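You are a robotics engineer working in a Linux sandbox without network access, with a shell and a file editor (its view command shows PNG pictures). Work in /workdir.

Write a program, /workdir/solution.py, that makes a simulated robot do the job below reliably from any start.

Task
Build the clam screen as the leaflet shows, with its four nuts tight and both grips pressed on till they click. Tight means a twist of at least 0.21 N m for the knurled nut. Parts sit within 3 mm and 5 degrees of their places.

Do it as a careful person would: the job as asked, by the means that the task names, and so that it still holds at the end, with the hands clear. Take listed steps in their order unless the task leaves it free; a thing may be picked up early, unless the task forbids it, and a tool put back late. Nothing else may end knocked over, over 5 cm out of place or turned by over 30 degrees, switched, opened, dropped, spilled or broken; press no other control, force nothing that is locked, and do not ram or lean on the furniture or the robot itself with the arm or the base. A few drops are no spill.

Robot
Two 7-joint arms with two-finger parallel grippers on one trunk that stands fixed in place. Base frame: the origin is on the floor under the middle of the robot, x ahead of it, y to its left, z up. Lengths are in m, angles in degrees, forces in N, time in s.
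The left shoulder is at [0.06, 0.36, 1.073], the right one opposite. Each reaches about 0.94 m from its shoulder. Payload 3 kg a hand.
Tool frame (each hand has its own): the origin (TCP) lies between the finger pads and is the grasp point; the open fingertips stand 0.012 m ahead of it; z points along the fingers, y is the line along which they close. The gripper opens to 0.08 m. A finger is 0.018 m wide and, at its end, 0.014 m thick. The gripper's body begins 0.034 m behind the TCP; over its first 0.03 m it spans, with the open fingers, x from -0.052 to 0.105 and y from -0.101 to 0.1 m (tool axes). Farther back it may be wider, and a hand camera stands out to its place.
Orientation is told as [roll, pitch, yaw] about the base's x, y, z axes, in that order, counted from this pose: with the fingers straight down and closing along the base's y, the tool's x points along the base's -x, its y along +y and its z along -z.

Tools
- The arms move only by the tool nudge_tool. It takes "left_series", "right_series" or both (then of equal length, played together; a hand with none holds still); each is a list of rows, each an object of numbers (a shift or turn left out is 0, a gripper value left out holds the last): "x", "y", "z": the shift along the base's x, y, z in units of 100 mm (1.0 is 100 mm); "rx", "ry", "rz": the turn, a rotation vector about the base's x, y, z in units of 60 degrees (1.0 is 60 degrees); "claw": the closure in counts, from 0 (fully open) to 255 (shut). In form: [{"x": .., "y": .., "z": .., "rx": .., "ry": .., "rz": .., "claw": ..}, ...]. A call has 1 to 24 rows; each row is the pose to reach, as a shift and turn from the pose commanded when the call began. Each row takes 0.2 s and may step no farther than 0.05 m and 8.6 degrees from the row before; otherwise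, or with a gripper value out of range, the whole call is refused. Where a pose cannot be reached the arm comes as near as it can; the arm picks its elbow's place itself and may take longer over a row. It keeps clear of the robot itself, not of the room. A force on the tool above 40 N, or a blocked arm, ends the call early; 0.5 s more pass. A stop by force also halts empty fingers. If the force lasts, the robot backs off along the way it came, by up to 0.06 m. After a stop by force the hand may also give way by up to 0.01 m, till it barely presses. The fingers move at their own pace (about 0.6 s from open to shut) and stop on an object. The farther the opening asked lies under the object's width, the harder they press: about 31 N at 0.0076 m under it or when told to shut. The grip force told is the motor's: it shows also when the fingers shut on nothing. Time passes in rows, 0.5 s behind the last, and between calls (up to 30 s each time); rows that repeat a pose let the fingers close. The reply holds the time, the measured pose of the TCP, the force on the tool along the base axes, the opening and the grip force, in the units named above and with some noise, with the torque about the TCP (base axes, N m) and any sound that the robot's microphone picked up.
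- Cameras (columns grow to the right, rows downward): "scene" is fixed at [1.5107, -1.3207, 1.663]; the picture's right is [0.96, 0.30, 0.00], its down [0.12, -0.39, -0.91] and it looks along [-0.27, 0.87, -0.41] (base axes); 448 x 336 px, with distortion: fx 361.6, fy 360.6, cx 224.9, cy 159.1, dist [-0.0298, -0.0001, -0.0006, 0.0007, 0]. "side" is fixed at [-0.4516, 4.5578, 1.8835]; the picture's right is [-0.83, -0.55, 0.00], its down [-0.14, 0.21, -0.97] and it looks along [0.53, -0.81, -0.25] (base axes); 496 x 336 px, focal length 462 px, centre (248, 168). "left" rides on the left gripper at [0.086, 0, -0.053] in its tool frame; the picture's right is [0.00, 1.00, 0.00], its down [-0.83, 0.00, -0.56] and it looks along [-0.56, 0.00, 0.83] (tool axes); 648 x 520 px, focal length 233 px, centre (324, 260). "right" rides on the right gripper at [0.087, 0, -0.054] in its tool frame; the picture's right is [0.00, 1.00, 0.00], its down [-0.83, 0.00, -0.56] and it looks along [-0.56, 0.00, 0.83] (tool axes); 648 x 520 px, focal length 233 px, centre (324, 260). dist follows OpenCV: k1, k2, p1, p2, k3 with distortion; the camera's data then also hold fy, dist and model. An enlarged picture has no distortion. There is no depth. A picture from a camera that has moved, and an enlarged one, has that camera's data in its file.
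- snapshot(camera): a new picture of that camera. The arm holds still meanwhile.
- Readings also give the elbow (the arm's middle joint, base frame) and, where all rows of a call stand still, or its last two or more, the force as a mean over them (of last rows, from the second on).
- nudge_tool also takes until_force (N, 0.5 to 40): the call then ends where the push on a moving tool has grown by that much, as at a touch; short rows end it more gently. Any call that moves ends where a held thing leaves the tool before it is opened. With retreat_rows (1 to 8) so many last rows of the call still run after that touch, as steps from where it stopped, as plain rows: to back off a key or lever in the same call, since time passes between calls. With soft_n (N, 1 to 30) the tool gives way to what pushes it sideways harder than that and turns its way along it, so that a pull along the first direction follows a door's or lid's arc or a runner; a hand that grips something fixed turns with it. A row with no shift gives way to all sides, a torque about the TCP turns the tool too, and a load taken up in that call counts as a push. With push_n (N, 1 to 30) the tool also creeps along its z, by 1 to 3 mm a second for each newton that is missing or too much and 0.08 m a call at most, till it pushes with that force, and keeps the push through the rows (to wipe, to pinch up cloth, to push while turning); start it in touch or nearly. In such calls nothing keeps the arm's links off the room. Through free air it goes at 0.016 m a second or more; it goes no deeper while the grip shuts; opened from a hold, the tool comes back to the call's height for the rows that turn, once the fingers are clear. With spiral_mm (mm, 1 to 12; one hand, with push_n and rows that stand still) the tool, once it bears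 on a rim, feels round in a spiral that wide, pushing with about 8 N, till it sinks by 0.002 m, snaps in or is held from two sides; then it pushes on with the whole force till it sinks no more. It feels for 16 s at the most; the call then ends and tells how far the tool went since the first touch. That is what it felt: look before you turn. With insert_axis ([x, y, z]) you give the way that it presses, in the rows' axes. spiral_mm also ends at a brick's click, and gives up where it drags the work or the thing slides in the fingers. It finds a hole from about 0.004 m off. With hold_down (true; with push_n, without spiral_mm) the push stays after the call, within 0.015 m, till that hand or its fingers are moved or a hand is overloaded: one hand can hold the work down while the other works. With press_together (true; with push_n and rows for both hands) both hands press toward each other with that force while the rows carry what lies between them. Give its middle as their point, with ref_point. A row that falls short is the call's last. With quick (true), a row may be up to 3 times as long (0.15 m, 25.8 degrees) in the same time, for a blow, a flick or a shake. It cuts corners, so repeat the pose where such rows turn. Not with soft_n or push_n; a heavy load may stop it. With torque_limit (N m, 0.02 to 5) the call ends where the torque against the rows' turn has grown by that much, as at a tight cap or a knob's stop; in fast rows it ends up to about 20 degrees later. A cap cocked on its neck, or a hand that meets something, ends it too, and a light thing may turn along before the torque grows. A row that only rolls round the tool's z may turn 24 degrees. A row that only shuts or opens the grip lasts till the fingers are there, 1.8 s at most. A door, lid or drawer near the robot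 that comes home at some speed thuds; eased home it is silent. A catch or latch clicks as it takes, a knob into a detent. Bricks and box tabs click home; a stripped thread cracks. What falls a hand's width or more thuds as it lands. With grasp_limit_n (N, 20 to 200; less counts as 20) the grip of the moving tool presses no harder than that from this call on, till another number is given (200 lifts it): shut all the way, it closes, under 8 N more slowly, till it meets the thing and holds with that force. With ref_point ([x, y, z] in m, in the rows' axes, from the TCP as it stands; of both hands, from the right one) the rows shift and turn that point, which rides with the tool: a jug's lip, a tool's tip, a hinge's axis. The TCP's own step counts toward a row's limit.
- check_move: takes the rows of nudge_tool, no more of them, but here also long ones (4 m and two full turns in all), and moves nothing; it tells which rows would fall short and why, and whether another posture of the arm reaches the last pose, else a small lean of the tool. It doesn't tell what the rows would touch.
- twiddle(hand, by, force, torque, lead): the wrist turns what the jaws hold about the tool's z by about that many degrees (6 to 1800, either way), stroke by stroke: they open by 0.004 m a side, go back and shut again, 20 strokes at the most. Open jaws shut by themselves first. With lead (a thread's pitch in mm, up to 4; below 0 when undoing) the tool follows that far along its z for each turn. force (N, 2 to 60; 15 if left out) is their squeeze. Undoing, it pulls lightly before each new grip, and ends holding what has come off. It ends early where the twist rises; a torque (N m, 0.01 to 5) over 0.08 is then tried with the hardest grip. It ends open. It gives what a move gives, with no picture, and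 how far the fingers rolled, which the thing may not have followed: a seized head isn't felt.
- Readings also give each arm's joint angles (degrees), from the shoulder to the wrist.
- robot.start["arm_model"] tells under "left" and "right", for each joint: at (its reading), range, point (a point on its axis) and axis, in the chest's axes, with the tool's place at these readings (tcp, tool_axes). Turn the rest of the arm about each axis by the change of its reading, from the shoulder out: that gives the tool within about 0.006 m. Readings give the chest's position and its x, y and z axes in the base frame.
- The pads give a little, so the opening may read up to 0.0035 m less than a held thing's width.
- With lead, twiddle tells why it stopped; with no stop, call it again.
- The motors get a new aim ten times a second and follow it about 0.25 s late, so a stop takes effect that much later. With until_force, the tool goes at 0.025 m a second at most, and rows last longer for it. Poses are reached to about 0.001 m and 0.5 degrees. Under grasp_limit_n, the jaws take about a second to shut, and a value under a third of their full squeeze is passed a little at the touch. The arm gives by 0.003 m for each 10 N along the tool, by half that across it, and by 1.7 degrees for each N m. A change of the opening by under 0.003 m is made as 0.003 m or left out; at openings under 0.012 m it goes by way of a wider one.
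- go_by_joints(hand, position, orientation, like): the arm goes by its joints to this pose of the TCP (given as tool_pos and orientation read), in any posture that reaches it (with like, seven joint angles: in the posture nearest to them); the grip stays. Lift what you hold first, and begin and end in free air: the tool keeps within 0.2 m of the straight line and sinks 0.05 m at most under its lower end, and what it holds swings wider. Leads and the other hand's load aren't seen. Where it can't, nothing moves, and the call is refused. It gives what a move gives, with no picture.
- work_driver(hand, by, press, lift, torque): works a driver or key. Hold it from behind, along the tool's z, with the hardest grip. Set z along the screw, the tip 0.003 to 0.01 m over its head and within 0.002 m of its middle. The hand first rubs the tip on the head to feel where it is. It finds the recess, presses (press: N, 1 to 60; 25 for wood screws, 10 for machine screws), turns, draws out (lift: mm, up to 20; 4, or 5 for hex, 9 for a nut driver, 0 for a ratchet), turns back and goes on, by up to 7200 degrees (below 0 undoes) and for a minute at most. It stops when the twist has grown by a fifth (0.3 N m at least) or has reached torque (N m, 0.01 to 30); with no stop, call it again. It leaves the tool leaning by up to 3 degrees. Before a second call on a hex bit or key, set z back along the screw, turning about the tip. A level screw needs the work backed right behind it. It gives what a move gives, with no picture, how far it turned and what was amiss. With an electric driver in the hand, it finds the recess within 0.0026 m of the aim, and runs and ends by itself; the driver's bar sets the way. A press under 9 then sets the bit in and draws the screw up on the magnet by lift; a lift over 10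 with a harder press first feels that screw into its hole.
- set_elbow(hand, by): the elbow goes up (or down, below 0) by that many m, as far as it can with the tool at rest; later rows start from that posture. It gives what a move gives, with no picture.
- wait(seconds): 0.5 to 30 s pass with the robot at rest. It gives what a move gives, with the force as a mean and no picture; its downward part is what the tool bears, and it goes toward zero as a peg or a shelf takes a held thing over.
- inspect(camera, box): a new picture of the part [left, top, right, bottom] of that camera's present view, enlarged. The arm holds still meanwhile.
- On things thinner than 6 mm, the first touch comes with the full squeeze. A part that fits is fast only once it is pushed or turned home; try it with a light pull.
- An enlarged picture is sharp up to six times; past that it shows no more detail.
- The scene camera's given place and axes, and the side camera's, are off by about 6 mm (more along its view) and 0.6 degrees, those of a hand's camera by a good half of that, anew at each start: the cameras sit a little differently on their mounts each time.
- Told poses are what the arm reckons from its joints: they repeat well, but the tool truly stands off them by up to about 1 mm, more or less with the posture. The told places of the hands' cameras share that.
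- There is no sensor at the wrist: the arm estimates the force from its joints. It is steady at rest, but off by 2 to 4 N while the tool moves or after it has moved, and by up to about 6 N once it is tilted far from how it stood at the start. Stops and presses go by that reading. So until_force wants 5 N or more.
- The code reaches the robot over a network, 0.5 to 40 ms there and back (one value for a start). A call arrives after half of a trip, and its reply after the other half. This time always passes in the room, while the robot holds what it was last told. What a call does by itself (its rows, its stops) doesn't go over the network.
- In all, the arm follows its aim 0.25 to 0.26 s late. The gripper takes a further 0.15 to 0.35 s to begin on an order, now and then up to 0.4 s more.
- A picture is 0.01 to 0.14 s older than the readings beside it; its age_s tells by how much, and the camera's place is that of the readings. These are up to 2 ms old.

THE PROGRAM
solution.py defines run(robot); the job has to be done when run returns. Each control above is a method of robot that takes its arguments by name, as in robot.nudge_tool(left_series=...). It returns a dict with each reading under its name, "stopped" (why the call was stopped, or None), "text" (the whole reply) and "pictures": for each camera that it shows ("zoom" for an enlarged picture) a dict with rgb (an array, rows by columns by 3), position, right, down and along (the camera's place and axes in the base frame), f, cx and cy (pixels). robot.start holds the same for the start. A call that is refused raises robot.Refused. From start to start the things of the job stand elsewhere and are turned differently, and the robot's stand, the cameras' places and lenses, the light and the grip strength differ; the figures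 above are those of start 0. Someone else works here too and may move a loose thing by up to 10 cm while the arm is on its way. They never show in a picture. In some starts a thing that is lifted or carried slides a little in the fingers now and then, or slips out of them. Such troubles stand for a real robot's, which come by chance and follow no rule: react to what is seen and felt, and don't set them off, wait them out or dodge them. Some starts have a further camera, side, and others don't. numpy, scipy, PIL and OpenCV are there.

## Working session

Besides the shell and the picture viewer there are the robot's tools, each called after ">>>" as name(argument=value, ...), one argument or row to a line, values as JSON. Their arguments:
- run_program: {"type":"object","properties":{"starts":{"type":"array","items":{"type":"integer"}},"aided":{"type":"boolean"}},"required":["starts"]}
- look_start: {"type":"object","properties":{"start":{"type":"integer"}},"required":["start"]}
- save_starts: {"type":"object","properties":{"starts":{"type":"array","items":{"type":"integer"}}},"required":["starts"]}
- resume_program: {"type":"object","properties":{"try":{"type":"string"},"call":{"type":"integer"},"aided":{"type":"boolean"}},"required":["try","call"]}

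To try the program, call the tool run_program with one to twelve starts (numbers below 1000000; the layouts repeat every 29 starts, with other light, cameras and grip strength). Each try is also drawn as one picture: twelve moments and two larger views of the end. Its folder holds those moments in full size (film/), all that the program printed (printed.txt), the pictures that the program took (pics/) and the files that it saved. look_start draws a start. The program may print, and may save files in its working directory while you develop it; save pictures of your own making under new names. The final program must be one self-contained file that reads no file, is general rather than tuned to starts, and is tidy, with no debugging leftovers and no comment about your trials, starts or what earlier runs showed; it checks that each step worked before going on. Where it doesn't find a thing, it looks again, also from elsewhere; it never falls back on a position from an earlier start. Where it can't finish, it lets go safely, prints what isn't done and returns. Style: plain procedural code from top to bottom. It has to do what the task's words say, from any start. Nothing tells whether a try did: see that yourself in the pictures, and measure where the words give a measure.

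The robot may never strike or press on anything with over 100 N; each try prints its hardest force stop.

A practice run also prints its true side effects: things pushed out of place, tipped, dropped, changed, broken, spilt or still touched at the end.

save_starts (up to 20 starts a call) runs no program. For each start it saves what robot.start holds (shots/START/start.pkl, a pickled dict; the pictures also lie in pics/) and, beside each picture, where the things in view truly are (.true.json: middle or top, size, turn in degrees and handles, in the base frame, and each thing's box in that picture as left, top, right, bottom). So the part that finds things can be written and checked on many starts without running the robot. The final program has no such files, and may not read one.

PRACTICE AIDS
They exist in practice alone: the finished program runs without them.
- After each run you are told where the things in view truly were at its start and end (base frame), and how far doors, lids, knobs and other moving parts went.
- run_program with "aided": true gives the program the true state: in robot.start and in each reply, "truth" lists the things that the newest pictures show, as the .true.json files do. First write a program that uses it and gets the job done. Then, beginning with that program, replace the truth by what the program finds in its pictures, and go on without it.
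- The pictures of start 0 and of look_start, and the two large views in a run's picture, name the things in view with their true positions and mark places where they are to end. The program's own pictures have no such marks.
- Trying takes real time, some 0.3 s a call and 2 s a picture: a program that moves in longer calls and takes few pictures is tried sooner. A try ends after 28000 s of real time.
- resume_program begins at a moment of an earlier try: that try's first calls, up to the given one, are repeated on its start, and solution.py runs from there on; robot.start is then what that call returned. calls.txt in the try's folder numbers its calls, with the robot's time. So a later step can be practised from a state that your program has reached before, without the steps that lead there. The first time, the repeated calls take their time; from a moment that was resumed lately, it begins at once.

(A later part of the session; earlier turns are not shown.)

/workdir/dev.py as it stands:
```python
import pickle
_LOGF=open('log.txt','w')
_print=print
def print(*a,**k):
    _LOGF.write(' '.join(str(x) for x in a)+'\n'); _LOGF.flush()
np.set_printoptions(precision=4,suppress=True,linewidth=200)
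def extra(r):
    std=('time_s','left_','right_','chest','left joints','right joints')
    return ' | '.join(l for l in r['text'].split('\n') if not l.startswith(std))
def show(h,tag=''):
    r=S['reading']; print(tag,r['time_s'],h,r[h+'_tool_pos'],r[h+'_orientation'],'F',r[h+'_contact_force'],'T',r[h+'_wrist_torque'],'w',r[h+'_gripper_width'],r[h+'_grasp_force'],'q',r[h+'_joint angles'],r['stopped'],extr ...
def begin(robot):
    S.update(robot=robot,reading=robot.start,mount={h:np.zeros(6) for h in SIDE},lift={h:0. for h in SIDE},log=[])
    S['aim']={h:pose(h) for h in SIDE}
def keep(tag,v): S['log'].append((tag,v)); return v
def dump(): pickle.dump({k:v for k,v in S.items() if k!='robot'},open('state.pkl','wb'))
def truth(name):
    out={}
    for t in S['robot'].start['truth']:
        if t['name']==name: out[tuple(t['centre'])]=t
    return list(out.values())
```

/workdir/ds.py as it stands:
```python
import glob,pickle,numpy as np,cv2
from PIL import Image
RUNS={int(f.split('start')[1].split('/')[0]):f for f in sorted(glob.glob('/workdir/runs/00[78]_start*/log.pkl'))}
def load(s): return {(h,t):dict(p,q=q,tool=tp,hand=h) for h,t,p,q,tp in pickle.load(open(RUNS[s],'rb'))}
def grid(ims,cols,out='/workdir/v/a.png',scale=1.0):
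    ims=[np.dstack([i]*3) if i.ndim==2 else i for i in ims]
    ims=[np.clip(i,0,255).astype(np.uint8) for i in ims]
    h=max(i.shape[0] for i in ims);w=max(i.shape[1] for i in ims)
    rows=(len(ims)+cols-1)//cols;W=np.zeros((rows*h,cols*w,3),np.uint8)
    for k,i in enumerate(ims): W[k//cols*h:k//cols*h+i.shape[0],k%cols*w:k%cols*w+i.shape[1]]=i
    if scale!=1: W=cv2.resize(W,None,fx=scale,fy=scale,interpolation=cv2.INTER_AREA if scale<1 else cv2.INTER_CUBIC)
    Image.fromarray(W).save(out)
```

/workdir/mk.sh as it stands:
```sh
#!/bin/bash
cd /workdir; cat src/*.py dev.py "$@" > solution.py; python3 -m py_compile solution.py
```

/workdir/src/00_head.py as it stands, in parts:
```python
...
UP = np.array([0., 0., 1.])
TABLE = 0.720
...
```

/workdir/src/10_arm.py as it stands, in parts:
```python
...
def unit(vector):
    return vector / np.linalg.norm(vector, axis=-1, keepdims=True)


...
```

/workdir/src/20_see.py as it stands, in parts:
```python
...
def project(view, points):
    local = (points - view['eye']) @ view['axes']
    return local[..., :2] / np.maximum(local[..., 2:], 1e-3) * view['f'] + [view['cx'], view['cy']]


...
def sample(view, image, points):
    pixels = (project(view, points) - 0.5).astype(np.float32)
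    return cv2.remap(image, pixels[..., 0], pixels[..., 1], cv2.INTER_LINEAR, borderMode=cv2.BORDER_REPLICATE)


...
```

```bash
cd /workdir && cut -c1-260 runs/009_start2/log.txt | grep -v "^\[{" ; head -c 900 runs/009_start2/log.txt; cat > st.py <<'E'
import pickle,glob,numpy as np,cv2,os
from ds import grid
def lib():
    g={}
    exec(''.join(open(f).read() for f in sorted(glob.glob('/workdir/src/*.py'))),g); return g
def state(run):
    return pickle.load(open(glob.glob(f'/workdir/runs/{run}*/state.pkl')[0],'rb'))
E
python3 -c "
from st import *
S=state('009'); print([t for t,v in S['log']])
grid([v['rgb'] for t,v in S['log'] if t.endswith('z')],5,scale=0.45)"
```

```text
 10.2 left [0.6604, 0.3399, 1.0197] [-0.1, 28.1, 179.9] F [-0.4, 0.7, 1.4] T [-0.17, -0.07, -0.22] w 0.0801 0.2 q [18.5, 3.7, -16.5, 133.1, -0.3, 15.4, -177.6] None 
 12.8 left [0.6601, -0.0005, 1.0199] [0.0, 28.1, 180.0] F [0.0, 0.4, 1.9] T [-0.06, 0.15, -0.1] w 0.0801 0.0 q [41.7, 19.9, -10.0, 107.7, -22.9, 30.8, -129.6] None 
cal left [6, 7] 11 [ 0.1 -1.   0.2] [-0.17 -0.08  0.06] dz 1.6 res 0.12 0.35 sd [0.3 0.5 0.2 2.2 1.2 0.9 0.3]
stud 38.0 left [0.6124, 0.1597, 0.8521] [0.1, 25.1, 160.0] F [0.1, 1.0, 2.0] T [-0.05, 0.07, -0.33] w 0.0801 0.0 q [15.1, 23.9, 1.4, 134.0, -19.9, -3.2, -163.6] None 
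stud 44.3 left [0.6131, 0.1599, 0.877] [0.1, -20.1, -20.0] F [-0.3, 1.3, 2.3] T [-0.23, 0.09, -0.1] w 0.0801 0.0 q [53.5, 23.3, -29.1, 130.0, 42.0, 12.2, -31.5] None 
stud 47.8 left [0.7036, 0.1824, 0.8601] [-0.1, -0.1, -110.1] F [-0.8, 0.0, 0.0] T [-0.2, -0.03, 0.06] w 0.0801 0.0 q [30.6, 37.1, -17.2, 99.2, 14.5, 46.0, -103.4] None 
peg 51.4 left [0.6966, 0.1617, 0.8418] [0.0, 25.1, 162.6] F [-1.1, 0.7, 1.3] T [-0.08, -0.01, -0.09] w 0.0801 0.2 q [16.2, 33.7, 0.8, 117.9, -2.8, 3.4, -177.8] None 
peg 57.7 left [0.6964, 0.1611, 0.8675] [0.0, -19.7, -17.3] F [0.4, 0.8, 1.2] T [-0.15, 0.11, -0.19] w 0.0801 0.0 q [52.8, 37.2, -34.6, 112.1, 48.3, 22.5, -32.8] None 
peg 61.2 left [0.7868, 0.188, 0.8497] [0.0, 0.0, -107.3] F [-0.1, 1.8, 0.0] T [-0.35, 0.0, 0.01] w 0.0801 0.1 q [28.9, 53.2, -22.3, 73.7, 21.2, 57.0, -104.2] None 
far 64.8 left [0.7803, 0.1603, 0.8513] [-0.2, 24.9, 164.3] F [-0.5, 2.2, 0.6] T [-0.28, -0.05, -0.22] w 0.0801 0.1 q [19.4, 42.8, -3.8, 98.2, 7.2, 14.2, -185.1] None 
far 71.0 left [0.7807, 0.1599, 0.8768] [-0.1, -19.9, -15.2] F [-1.0, 0.2, 1.1] T [-0.09, -0.17, 0.01] w 0.0801 0.0 q [48.8, 49.8, -39.3, 91.9, 49.6, 34.1, -28.4] None 
skip far 2 [0.87   0.1887 0.8595]
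blue 76.7 left [0.5503, 0.4304, 0.8106] [0.0, 25.3, -172.0] F [0.0, 1.6, 2.5] T [-0.08, 0.04, -0.23] w 0.0801 0.1 q [-11.9, 23.1, 5.1, 150.0, 6.8, -18.5, -186.6] None 
blue 83.0 left [0.5503, 0.4308, 0.836] [-0.1, -20.1, 8.3] F [-0.7, 0.8, 2.9] T [-0.21, 0.07, -0.19] w 0.0801 0.1 q [15.3, 18.7, -12.6, 142.0, 68.2, -0.1, -56.0] None 
blue 86.5 left [0.6207, 0.4931, 0.8182] [-0.2, 0.3, -82.0] F [0.1, 1.6, 2.5] T [-0.31, -0.07, -0.19] w 0.0801 0.1 q [7.3, 29.9, -19.9, 120.7, 18.0, 32.3, -107.4] None 
grip 91.1 left [0.5366, 0.0712, 0.8153] [0.0, 25.1, 148.7] F [-0.4, 0.8, 2.2] T [-0.04, 0.21, -0.33] w 0.0801 0.0 q [31.5, 26.8, -0.9, 139.1, -3.3, -11.0, -177.2] None 
grip 97.4 left [0.5376, 0.0714, 0.8404] [-0.1, -19.9, -31.2] F [-0.6, 0.3, -0.3] T [-0.06, -0.08, -0.11] w 0.0801 0.1 q [66.4, 26.3, -27.7, 132.1, 60.6, 9.0, -46.9] None 
grip 100.9 left [0.6307, 0.075, 0.8221] [0.0, 0.2, -121.0] F [-0.4, 1.2, 0.9] T [-0.22, -0.09, -0.03] w 0.0801 0.2 q [49.3, 38.4, -24.0, 106.2, 22.8, 40.1, -108.7] None 
 107.7 right [0.6601, -0.3401, 1.0196] [-0.1, 28.1, -179.9] F [-2.5, 1.2, 1.8] T [-0.08, -0.21, 0.14] w 0.0801 0.0 q [30.1, 4.0, -28.0, 133.1, 2.7, 15.3, -179.8] None 
 110.4 right [0.6602, 0.0002, 1.0197] [0.0, 28.1, 180.0] F [0.3, 0.3, -0.1] T [-0.14, -0.03, 0.03] w 0.0801 0.0 q [52.3, 20.9, -21.4, 108.1, -15.6, 29.6, -134.2] None 
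cal right [5, 5] 7 [-0.8 -1.7  5.3] [0.06 0.14 0.18] dz -0.6 res 0.10 0.32 sd [0.8 1.6 0.9 6.2 4.  3.1 0.6]
stud 134.4 right [0.6217, -0.1643, 0.8515] [-0.1, 25.1, -160.9] F [-0.9, 1.8, 1.5] T [-0.24, -0.15, 0.05] w 0.0801 0.0 q [18.3, 24.6, 0.4, 133.3, -3.1, -3.0, -177.4] None 
stud 140.7 right [0.6216, -0.1638, 0.8766] [0.0, -19.8, 19.0] F [0.2, 1.0, -0.5] T [-0.09, -0.16, 0.07] w 0.0801 0.1 q [61.6, 27.2, -38.0, 127.3, 51.1, 16.5, -37.0] None 
stud 144.2 right [0.7126, -0.188, 0.8593] [-0.1, -0.1, 109.2] F [-1.0, 2.1, 0.8] T [-0.24, -0.05, 0.07] w 0.0801 0.0 q [37.7, 40.4, -26.5, 96.9, 22.9, 48.1, -108.0] None 
peg 147.8 right [0.7062, -0.1613, 0.8414] [0.0, 24.9, -162.6] F [-0.5, 1.8, 1.7] T [-0.25, -0.14, -0.01] w 0.0801 0.0 q [21.2, 34.8, -2.9, 115.5, 11.1, 4.9, -189.1] None 
peg 154.0 right [0.7062, -0.1613, 0.8674] [0.1, -20.0, 16.9] F [-0.9, 1.4, 1.2] T [-0.24, -0.09, 0.09] w 0.0801 0.2 q [57.0, 41.1, -40.4, 109.4, 55.0, 26.2, -36.2] None 
peg 157.7 right [0.7963, -0.1876, 0.8489] [0.0, 0.0, 107.1] F [-0.8, 1.2, 1.0] T [-0.23, -0.04, 0.24] w 0.0801 0.1 q [31.8, 57.1, -28.5, 69.3, 27.5, 60.2, -106.3] None 
far 161.3 right [0.7898, -0.1543, 0.8514] [0.2, 25.2, -164.0] F [0.4, -0.2, 1.0] T [-0.01, -0.04, 0.11] w 0.0801 0.1 q [23.3, 44.7, -7.7, 95.2, 14.6, 15.6, -190.0] None 
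far 167.6 right [0.7906, -0.154, 0.8767] [0.1, -20.0, 15.6] F [0.1, 1.6, -1.8] T [-0.12, -0.1, 0.09] w 0.0801 0.1 q [49.7, 52.7, -41.8, 88.5, 52.3, 36.5, -29.0] None 
skip far 2 [ 0.8797 -0.1828  0.8595]
bar 173.9 right [0.5833, -0.2273, 0.8203] [0.0, 24.9, -165.8] F [0.0, 0.5, 1.7] T [-0.19, -0.05, -0.06] w 0.0801 0.2 q [12.1, 24.6, 4.9, 142.1, 13.9, -11.8, -192.3] None 
bar 180.1 right [0.5835, -0.2272, 0.8457] [0.0, -20.1, 14.0] F [0.3, 1.3, 0.1] T [-0.22, -0.09, 0.04] w 0.0801 0.0 q [50.8, 23.6, -28.1, 135.5, 62.0, 7.5, -48.1] None 
bar 183.7 right [0.6719, -0.2583, 0.8287] [-0.2, 0.2, 104.2] F [0.3, 0.7, 0.2] T [-0.06, -0.02, 0.03] w 0.0801 0.1 q [34.6, 35.6, -25.9, 110.7, 23.7, 38.7, -110.1] None 
[{'name': 'screen frame', 'centre': [0.776, 0.0, 0.749], 'size': [0.3, 0.194, 0.059], 'yaw': 92.0, 'tilt': 0, 'foot_top_z': [0.72, 0.779]}, {'name': 'notched strip', 'centre': [0.743, 0.445, 0.728], 'size': [0.296, 0.022, 0.016], 'yaw': 2.0, 'tilt': 0, 'foot_top_z': [0.72, 0.736]}, {'name': 'clamp strip', 'centre': [0.747, 0.266, 0.736], 'size': [0.296, 0.022, 0.009], 'yaw': 9.0, 'tilt': 0, 'foot_top_z': [0.732, 0.741]}, {'name': 'notched strip', 'centre': [0.739, 0.32, 0.74], 'size': [0.296, 0.022, 0.016], 'yaw': 9.0, 'tilt': 0, 'foot_top_z': [0.732, 0.748]}, {'name': 'clamp strip', 'centre': [0.731, 0.373, 0.736], 'size': [0.296, 0.022, 0.009], 'yaw': 9.0, 'tilt': 0, 'foot_top_z': [0.732, 0.741]}, {'name': 'screen bar', 'centre': [0.651, -0.288, 0.738], 'size': [0.012, 0.012, 0.192], 'yaw': -6.0, 'tilt': 90, 'foot_top_z': [0.731, 0.745]}, {'name': 'screen bar', 'centre': [0.693, -0.292['survey', 'survey', 'cal', 'cal', 'cal', 'cal', 'cal', 'cal', 'cal', 'stud', 'studz', 'stud', 'studz', 'stud', 'studz', 'peg', 'pegz', 'peg', 'pegz', 'peg', 'pegz', 'far', 'farz', 'far',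 'farz', 'blue', 'bluez', 'blue', 'bluez', 'blue', 'bluez', 'grip', 'gripz', 'grip', 'gripz', 'grip', 'gripz', 'survey', 'survey', 'cal', 'cal', 'cal', 'cal', 'cal', 'stud', 'studz', 'stud', 'studz', 'stud', 'studz', 'peg', 'pegz', 'peg', 'pegz', 'peg', 'pegz', 'far', 'farz', 'far', 'farz', 'bar', 'barz', 'bar', 'barz', 'bar', 'barz']
```

View /workdir/v/a.png

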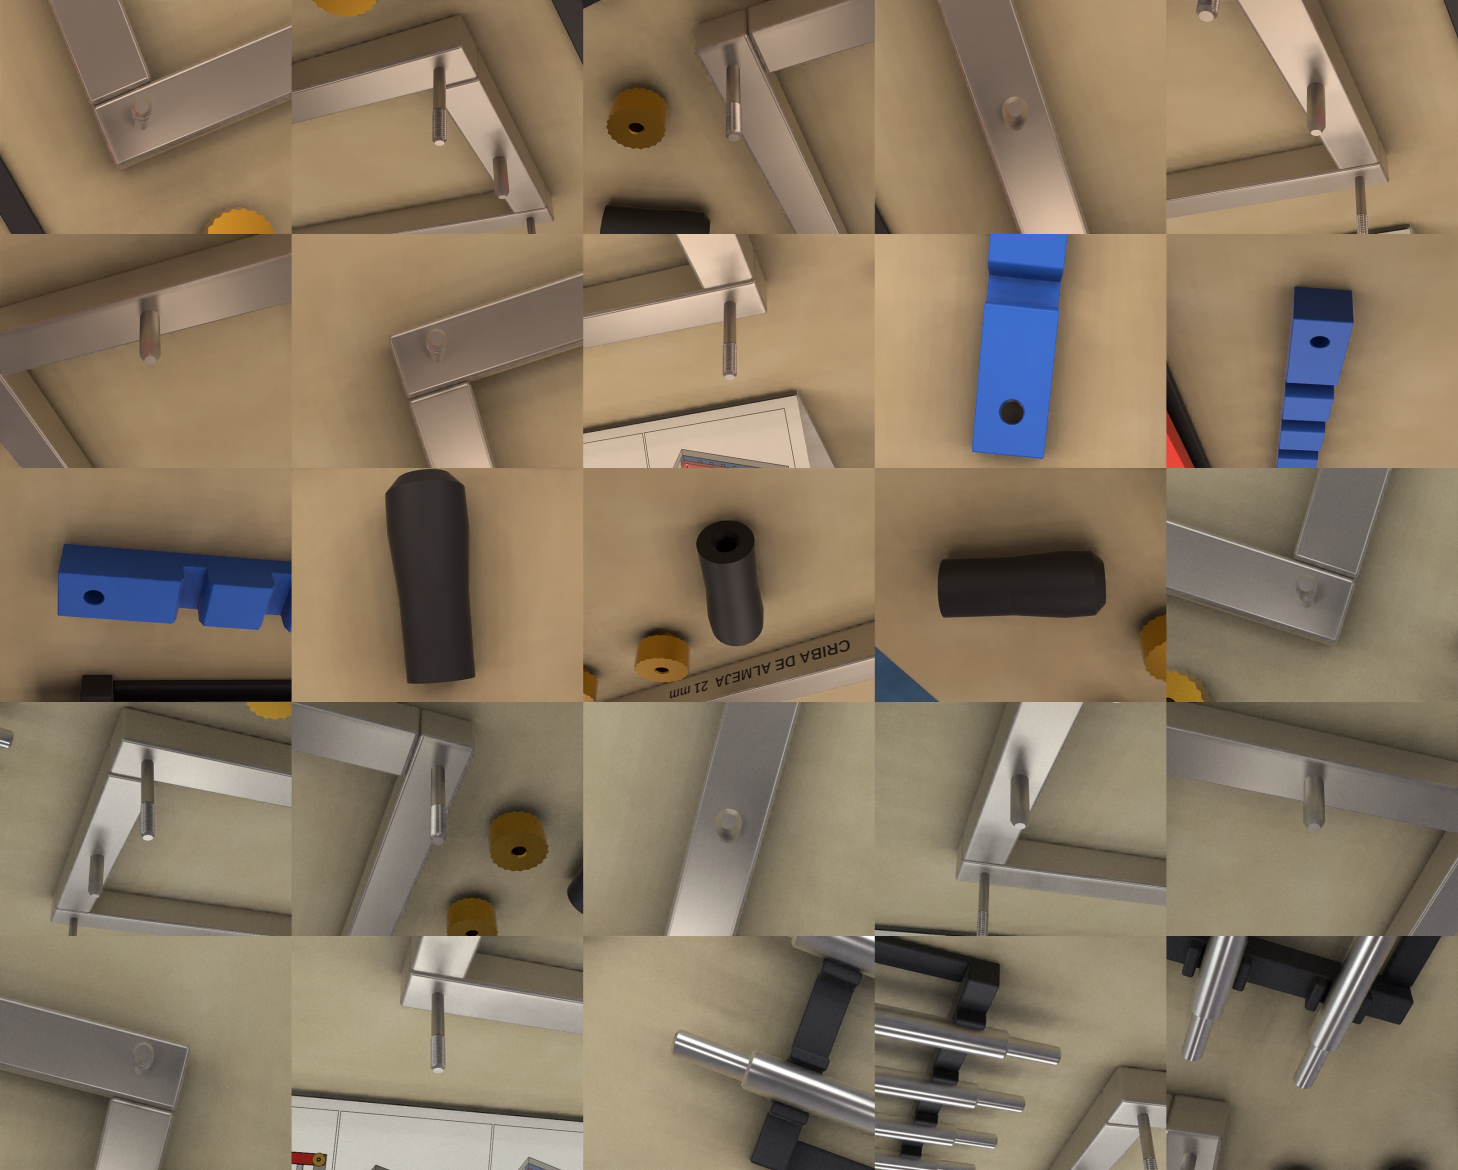

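```bash
cd /workdir && cat >> st.py <<'E'
def rect(g,v,origin,ex,ey,nx,ny,res,tick=0.005):
    a=(np.arange(nx)-nx/2+.5)*res;b=(np.arange(ny)-ny/2+.5)*res
    P=np.array(origin)+a[None,:,None]*np.array(ex)-b[:,None,None]*np.array(ey)
    im=g['sample'](v,v['rgb'],P).copy()
    im=np.clip(255*(im/255.)**0.8,0,255).astype(np.uint8)
    for i in range(-100,101):
        for j in range(-100,101):
            x=int(nx/2+i*tick/res);y=int(ny/2-j*tick/res)
            if 0<=x<nx and 0<=y<ny: im[y,x]=(0,255,0);
            if i==0 and j==0: cv2.drawMarker(im,(x,y),(255,0,0),cv2.MARKER_CROSS,9)
    return im
E
cat > t3.py <<'E'
from st import *
g=lib();S=state('009');L=[(t,g['mounted'](v,S['mount'][v['hand']])) for t,v in S['log']]
F=np.array([0.776,0,0]);R=g['spin'](92);ims=[]
Z={t:[v for tt,v in L if tt==t+'z' and v['hand']=='right'] for t in('stud','peg','far','bar')}
for t,p in(('stud',[-0.136,0.085,0.74]),('peg',[-0.138,0,0.74]),('far',[-0.136,-0.085,0.74])):
    P=F+R@p
    ims.append(rect(g,Z[t][0],P,R[:,0],R[:,1],400,500,0.0001))
    v=Z[t][1];d=v['eye']-P;d[2]=0;d/=np.linalg.norm(d)
    ims.append(rect(g,v,P+[0,0,0.02],np.cross([0,0,1],d),[0,0,1],200,500,0.0001))
grid(ims,3)
E
python3 t3.py
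```

```text
(no output)
```

View /workdir/v/a.png

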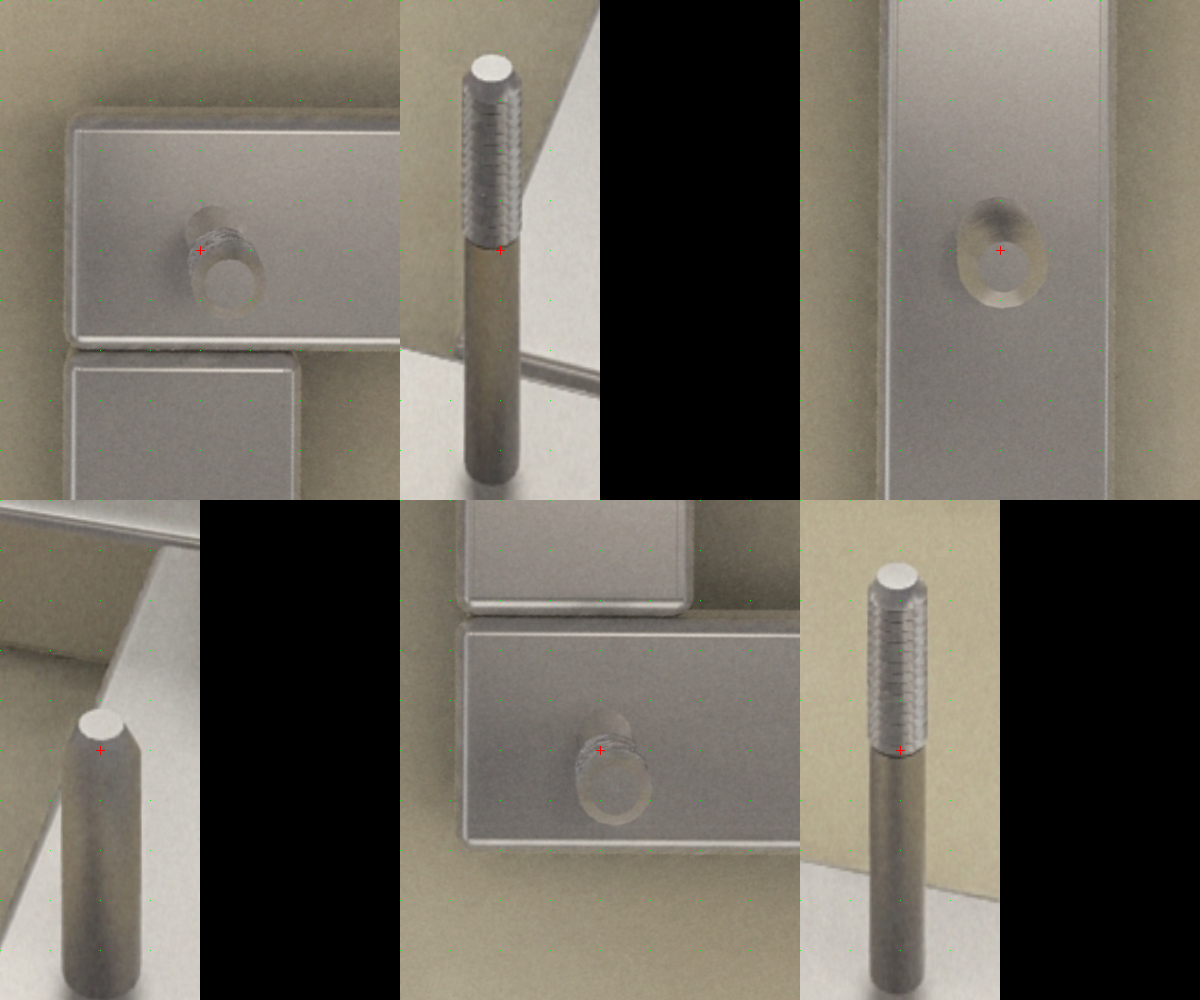

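```bash
cd /workdir && cat > t4.py <<'E'
from st import *
g=lib();S=state('009');L=[(t,g['mounted'](v,S['mount'][v['hand']])) for t,v in S['log']]
Z={t:[v for tt,v in L if tt==t+'z'] for t in('blue','grip','bar')}
ims=[]
R=g['spin'](2);P=np.array([0.743,0.445,0.7375])+R@[-0.115,0,0]
ims.append(rect(g,Z['blue'][0],P,R[:,0],R[:,1],700,300,0.0001))
ims.append(rect(g,Z['blue'][2],P+R@[0.02,0.011,-0.008],-R[:,0],[0,0,1],700,300,0.0001))
R=g['spin'](-6);P=np.array([0.651,-0.288,0.7375])+R@[0,0.08,0]
ims.append(rect(g,Z['bar'][0],P,R[:,1],-R[:,0],700,300,0.0001))
R=g['spin'](154);P=np.array([0.604,0.03,0.7335])
ims.append(rect(g,Z['grip'][0],P,R[:,0],R[:,1],700,300,0.0001))
sv=[v for t,v in L if t=='survey']
grid(ims,2)
E
python3 t4.py; cp v/a.png v/b.png; cat > t5.py <<'E'
from st import *
g=lib();S=state('009');L=[(t,g['mounted'](v,S['mount'][v['hand']])) for t,v in S['log']]
sv=[v for t,v in L if t=='survey']
grid([v['rgb'] for v in sv],2)
E
python3 t5.py
```

```text
(no output)
```

View /workdir/v/b.png

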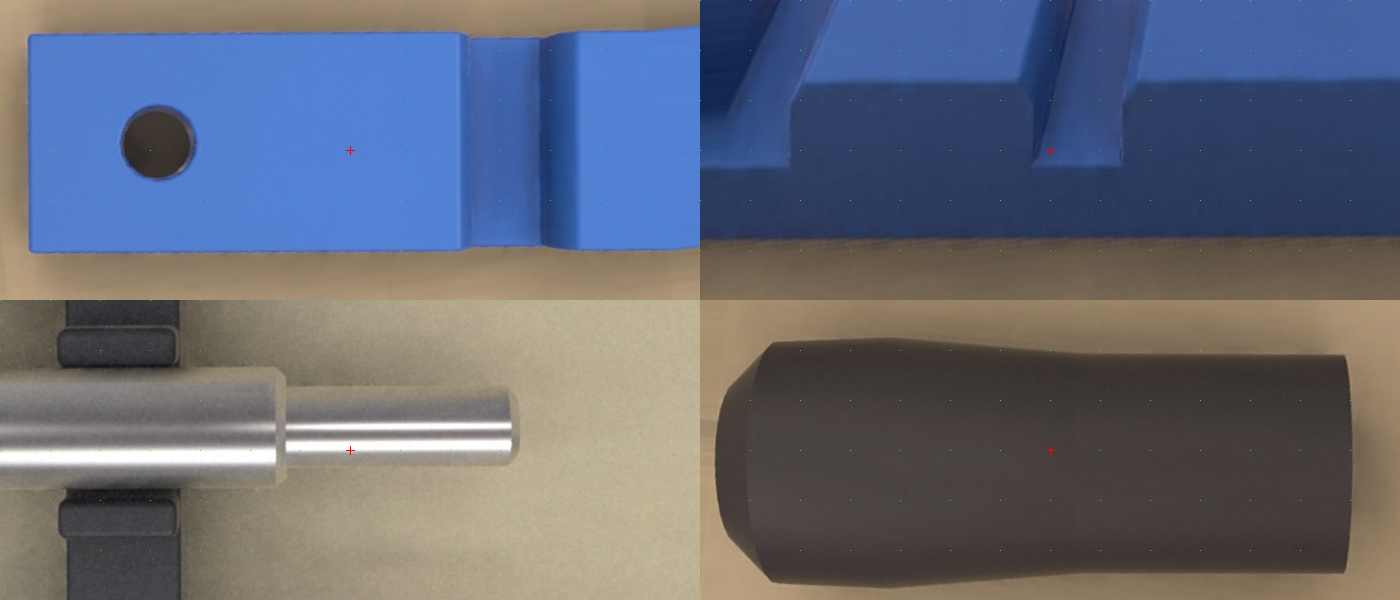

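View /workdir/v/a.png

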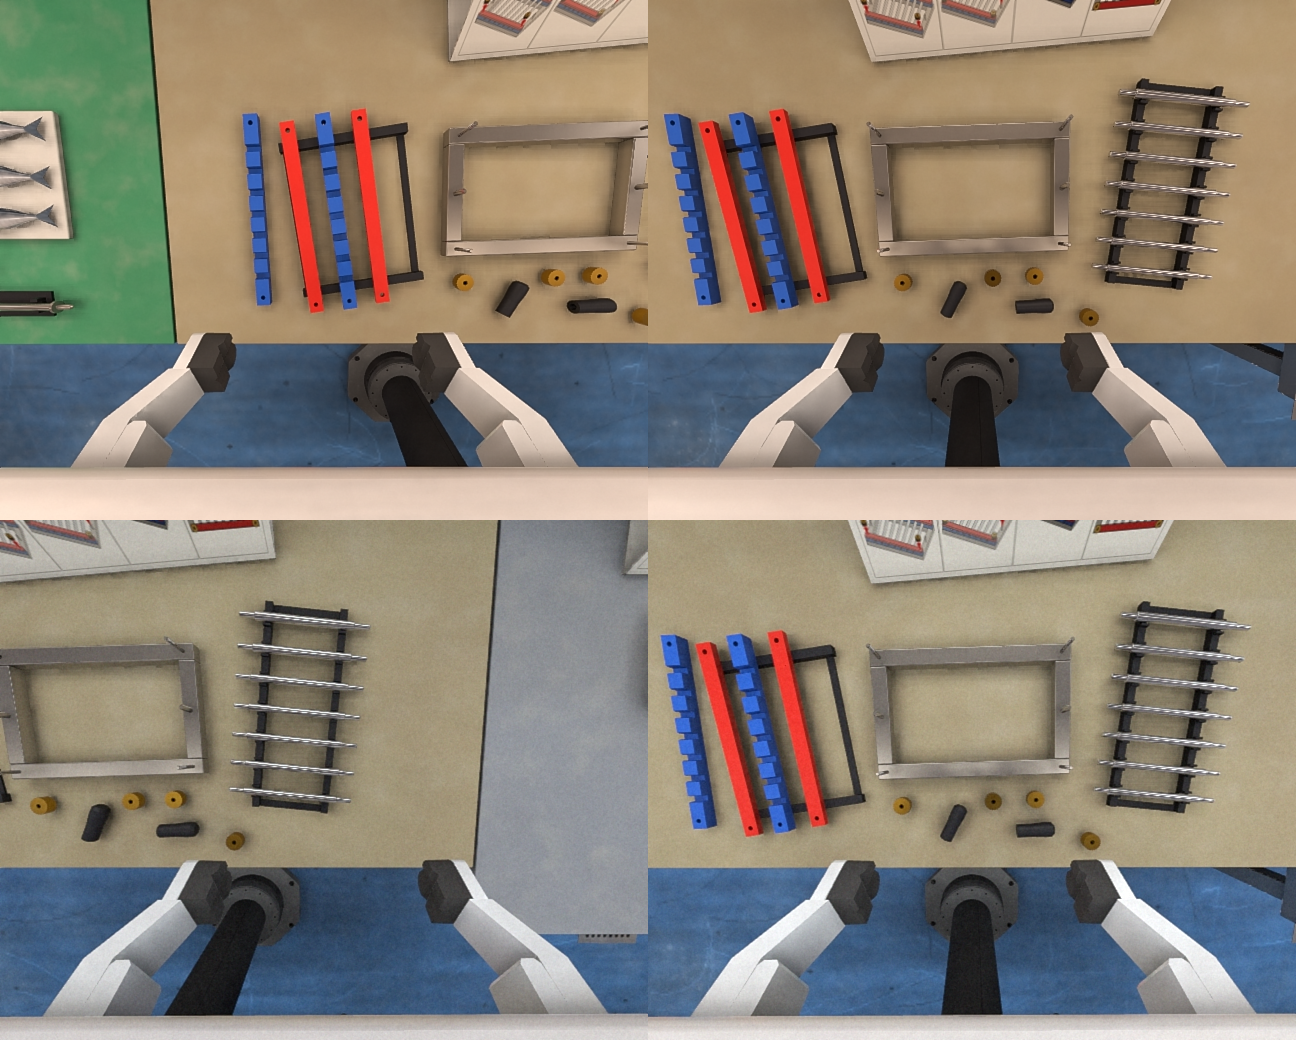

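```bash
cd /workdir
cat > t6.py <<'E'
from st import *
import ds
g=lib()
def tones(rgb):
    L=np.log(rgb.astype(np.float32)+4)
    return np.stack([L[...,0]-L[...,1],L[...,2]-(L[...,0]+L[...,1])/2,L.mean(2)],-1)
for s in [0,1,2,5,9,15,21,27]:
    d=ds.load(s);o=[]
    for tag in['side','mid','c0','c1','c2','c4','c5','frame']:
        v=g['mounted'](d[('left',tag)],np.zeros(6));T=tones(v['rgb'])
        vv,uu=np.mgrid[:320,:648];P=g['on_plane'](v,np.stack([uu,vv],-1),0.72)
        on=(P[...,0]>0.6)&(P[...,0]<0.95)&(np.abs(P[...,1])<0.5)
        if on.sum()>3000:
            X=T[:320][on];m=np.median(X,0)
            for _ in range(3): m=np.median(X[np.abs(X-m)[:,:2].max(1)<0.06],0)
            o.append(m.round(2).tolist())
    print(s,o)
S=state('009')
for t,v in S['log']:
    if t[:3] in('peg','far'): 
        X=tones(v['rgb'])[:320].reshape(-1,3);print(t,np.median(X,0).round(2),end='; ')
E
python3 t6.py
```

```text
0 [[0.10999999940395355, -0.2800000011920929, 5.050000190734863], [0.10999999940395355, -0.2800000011920929, 4.949999809265137], [0.10999999940395355, -0.2800000011920929, 4.940000057220459], [0.10999999940395355, -0.2800000011920929, 4.920000076293945], [0.10999999940395355, -0.2800000011920929, 4.96999979019165], [0.10999999940395355, -0.27000001072883606, 5.099999904632568], [0.10999999940395355, -0.2800000011920929, 4.840000152587891], [0.10999999940395355, -0.2800000011920929, 4.889999866485596]]
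1 [[0.07000000029802322, -0.15000000596046448, 4.980000019073486], [0.07000000029802322, -0.15000000596046448, 4.989999771118164], [0.07000000029802322, -0.1599999964237213, 4.929999828338623], [0.05999999865889549, -0.15000000596046448, 4.989999771118164], [0.07000000029802322, -0.15000000596046448, 5.019999980926514], [0.05999999865889549, -0.14000000059604645, 4.940000057220459], [0.07000000029802322, -0.15000000596046448, 4.940000057220459], [0.07000000029802322, -0.15000000596046448, 4.880000114440918]]
2 [[0.17000000178813934, -0.3700000047683716, 4.989999771118164], [0.17000000178813934, -0.3700000047683716, 4.980000019073486], [0.18000000715255737, -0.3700000047683716, 4.889999866485596], [0.17000000178813934, -0.36000001430511475, 4.920000076293945], [0.17000000178813934, -0.3700000047683716, 4.900000095367432], [0.17000000178813934, -0.3499999940395355, 4.980000019073486], [0.17000000178813934, -0.3700000047683716, 4.900000095367432], [0.17000000178813934, -0.3700000047683716, 4.989999771118164]]
5 [[0.10000000149011612, -0.23000000417232513, 4.909999847412109], [0.10000000149011612, -0.23000000417232513, 4.880000114440918], [0.10999999940395355, -0.23000000417232513, 4.949999809265137], [0.10000000149011612, -0.2199999988079071, 4.889999866485596], [0.10000000149011612, -0.2199999988079071, 4.96999979019165], [0.10000000149011612, -0.20999999344348907, 5.039999961853027], [0.10000000149011612, -0.2199999988079071, 4.980000019073486], [0.10000000149011612, -0.23000000417232513, 4.949999809265137]]
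9 [[0.12999999523162842, -0.3199999928474426, 4.78000020980835], [0.12999999523162842, -0.3199999928474426, 4.71999979019165], [0.12999999523162842, -0.3199999928474426, 4.760000228881836], [0.12999999523162842, -0.3199999928474426, 4.730000019073486], [0.12999999523162842, -0.3100000023841858, 4.739999771118164], [0.11999999731779099, -0.3100000023841858, 4.840000152587891], [0.12999999523162842, -0.3199999928474426, 4.670000076293945], [0.12999999523162842, -0.3199999928474426, 4.690000057220459]]
15 [[0.07000000029802322, -0.20000000298023224, 5.070000171661377], [0.07000000029802322, -0.20000000298023224, 5.199999809265137], [0.07000000029802322, -0.20999999344348907, 5.070000171661377], [0.07000000029802322, -0.20999999344348907, 5.159999847412109], [0.07000000029802322, -0.20000000298023224, 5.210000038146973], [0.07000000029802322, -0.1899999976158142, 5.159999847412109], [0.07000000029802322, -0.20999999344348907, 5.130000114440918], [0.07000000029802322, -0.20000000298023224, 5.079999923706055]]
21 [[0.10999999940395355, -0.23000000417232513, 4.920000076293945], [0.10999999940395355, -0.23000000417232513, 4.989999771118164], [0.10999999940395355, -0.23999999463558197, 4.880000114440918], [0.10999999940395355, -0.23999999463558197, 4.829999923706055], [0.10999999940395355, -0.23000000417232513, 4.940000057220459], [0.10999999940395355, -0.2199999988079071, 4.980000019073486], [0.10999999940395355, -0.23000000417232513, 4.869999885559082], [0.10999999940395355, -0.23999999463558197, 4.929999828338623]]
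27 [[0.09000000357627869, -0.25999999046325684, 4.900000095367432], [0.09000000357627869, -0.25999999046325684, 5.050000190734863], [0.10000000149011612, -0.25999999046325684, 4.860000133514404], [0.10000000149011612, -0.25, 4.820000171661377], [0.09000000357627869, -0.25, 4.869999885559082], [0.09000000357627869, -0.23999999463558197, 4.960000038146973], [0.09000000357627869, -0.23999999463558197, 4.760000228881836], [0.09000000357627869, -0.25999999046325684, 4.869999885559082]]
peg [ 0.17 -0.37  4.86]; pegz [ 0.17 -0.37  4.82]; peg [ 0.18 -0.37  4.69]; pegz [ 0.17 -0.36  4.95]; peg [ 0.18 -0.37  4.67]; pegz [ 0.18 -0.38  4.68]; far [ 0.17 -0.37  4.96]; farz [ 0.17 -0.37  4.83]; far [ 0.17 -0.37  4.8 ]; farz [ 0.17 -0.36  5.  ]; peg [ 0.07 -0.23  4.85]; pegz [ 0.07 -0.23  4.88]; peg [ 0.08 -0.23  4.82]; pegz [ 0.07 -0.23  4.9 ]; peg [ 0.07 -0.23  4.8 ]; pegz [ 0.08 -0.23  4.69]; far [ 0.07 -0.23  4.98]; farz [ 0.07 -0.23  4.88]; far [ 0.07 -0.23  4.79]; farz [ 0.07 -0.23  5.04]; 
```

```bash
cd /workdir && cat > src/30_chart.py <<'E'
# ---------------------------------------------------------------- colours and the chart of the table

CELL = 0.002
GRID = np.stack(np.meshgrid(np.arange(0.44, 1.06, CELL), np.arange(-0.66, 0.66, CELL), [0.], indexing='ij'), -1)[:, :, 0]


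def cell_of(points):
    index = np.rint((np.asarray(points)[..., :2] - GRID[0, 0, :2]) / CELL).astype(int)
    return np.clip(index[..., 0], 0, GRID.shape[0] - 1), np.clip(index[..., 1], 0, GRID.shape[1] - 1)


def raw_tones(rgb):
    red, green, blue = np.log(rgb.astype(np.float32) + 4).transpose(2, 0, 1)
    return np.stack([red - green, blue - (red + green) / 2, (red + green + blue) / 3], -1)


def learn_table(view):
    """Notes the table's own colour as this camera shows it."""
    tones = sample(view, raw_tones(view['rgb']), GRID[80:250:2, 80:-80:2] + UP * TABLE).reshape(-1, 3)
    usual = np.median(tones, 0)
    for _ in range(3):
        usual = np.median(tones[np.abs(tones - usual)[:, :2].max(1) < 0.06], 0)
    S['usual'][view['hand']] = usual


def tones(view):
    """Redness, coolness and lightness of each pixel against the table's."""
    return raw_tones(view['rgb']) - S['usual'][view['hand']]


def in_sight(view, points):
    """Which points lie in the picture and aren't hidden by the hand itself."""
    origin, axes = view['tool']
    free = np.zeros(view['rgb'].shape[:2], np.uint8)
    free[2:-2, 2:-2] = 1
    half = view['width'] / 2
    shapes = [[(x, sign * (half + y), z) for x in (-0.013, 0.013) for y, z in
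               ((-0.004, 0.017), (0.017, 0.017), (-0.004, -0.02), (0.034, -0.036), (0.004, -0.036))] for sign in (1, -1)]
    shapes.append([(x, y, z) for x in (-0.06, 0.033) for y in (-0.11, 0.11) for z in (-0.029, -0.05)])
    for shape in shapes:
        outline = project(view, origin + np.array(shape) @ axes.T)
        cv2.fillConvexPoly(free, cv2.convexHull(np.clip(outline, -2e4, 2e4).astype(np.int32)), 0)
    return (sample(view, free, points) > 0) & ((points - view['eye']) @ view['along'] > 0.01)


def chart(views, z):
    """Tones of the level z seen from above, each cell taken mostly from the steepest view."""
    points = GRID + UP * z
    total, weights = 0, 1e-12
    for view in views:
        weight = in_sight(view, points) * unit(view['eye'] - points)[..., 2] ** 24
        total = total + sample(view, tones(view), points) * weight[..., None]
        weights = weights + weight
    return (total / weights[..., None]).astype(np.float32), weights > 1e-9


def ramp(value, low, high):
    return np.clip((value - low) / (high - low), 0, 1)


def paint(tone, name):
    """How much the tones look like a material, from 0 to 1."""
    red, cool, light = tone[..., 0], tone[..., 1], tone[..., 2]
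    if name == 'red':
        return ramp(red, 0.45, 0.8)
    if name == 'blue':
        return ramp(cool, 0.6, 0.9) * ramp(-red, 0.25, 0.45)
    if name == 'brass':
        return ramp(-cool - 0.8 * np.maximum(red - 0.15, 0), 0.15, 0.4)
    plain = ramp(np.abs(red), 0.35, 0.2)
    if name == 'black':
        return ramp(-light, 0.6, 0.9) * plain * ramp(cool, -0.1, 0.0)
    if name == 'steel':
        return ramp(cool, 0.02, 0.1) * ramp(cool, 0.6, 0.45) * plain * ramp(light, -1.0, -0.65)
    return ramp(np.hypot(red, cool), 0.09, 0.05) * ramp(light, -1.0, -0.7)


E
cat > t7.py <<'E'
from st import *
import ds,sys
g=lib()
def views(s):
    if s==99:
        S=state('009');V=[g['mounted'](v,S['mount'][v['hand']]) for t,v in S['log'] if t=='survey']
    else:
        d=ds.load(s);V=[g['mounted'](dict(d[(h,t)],width=0.08),np.zeros(6)) for h in('left','right') for t in('side','mid')]
    g['S']['usual']={}
    for v in V[1::2]: g['learn_table'](v)
    return V
if __name__=='__main__':
  ims=[]
  for s in map(int,sys.argv[1:]):
    V=views(s);T,ok=g['chart'](V,0.735);P=lambda n:g['paint'](T,n)[...,None]
    im=P('red')*[255,0,0]+P('blue')*[0,0,255]+P('brass')*[255,200,0]+P('black')*[255,0,255]+P('steel')*[255,255,255]+P('table')*[0,90,0]
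    ims.append((im*ok[...,None])[::-1,::-1])
  grid(ims,2)
E
python3 t7.py 99 0 1 4 7 9 15 28
```

```text
(no output)
```

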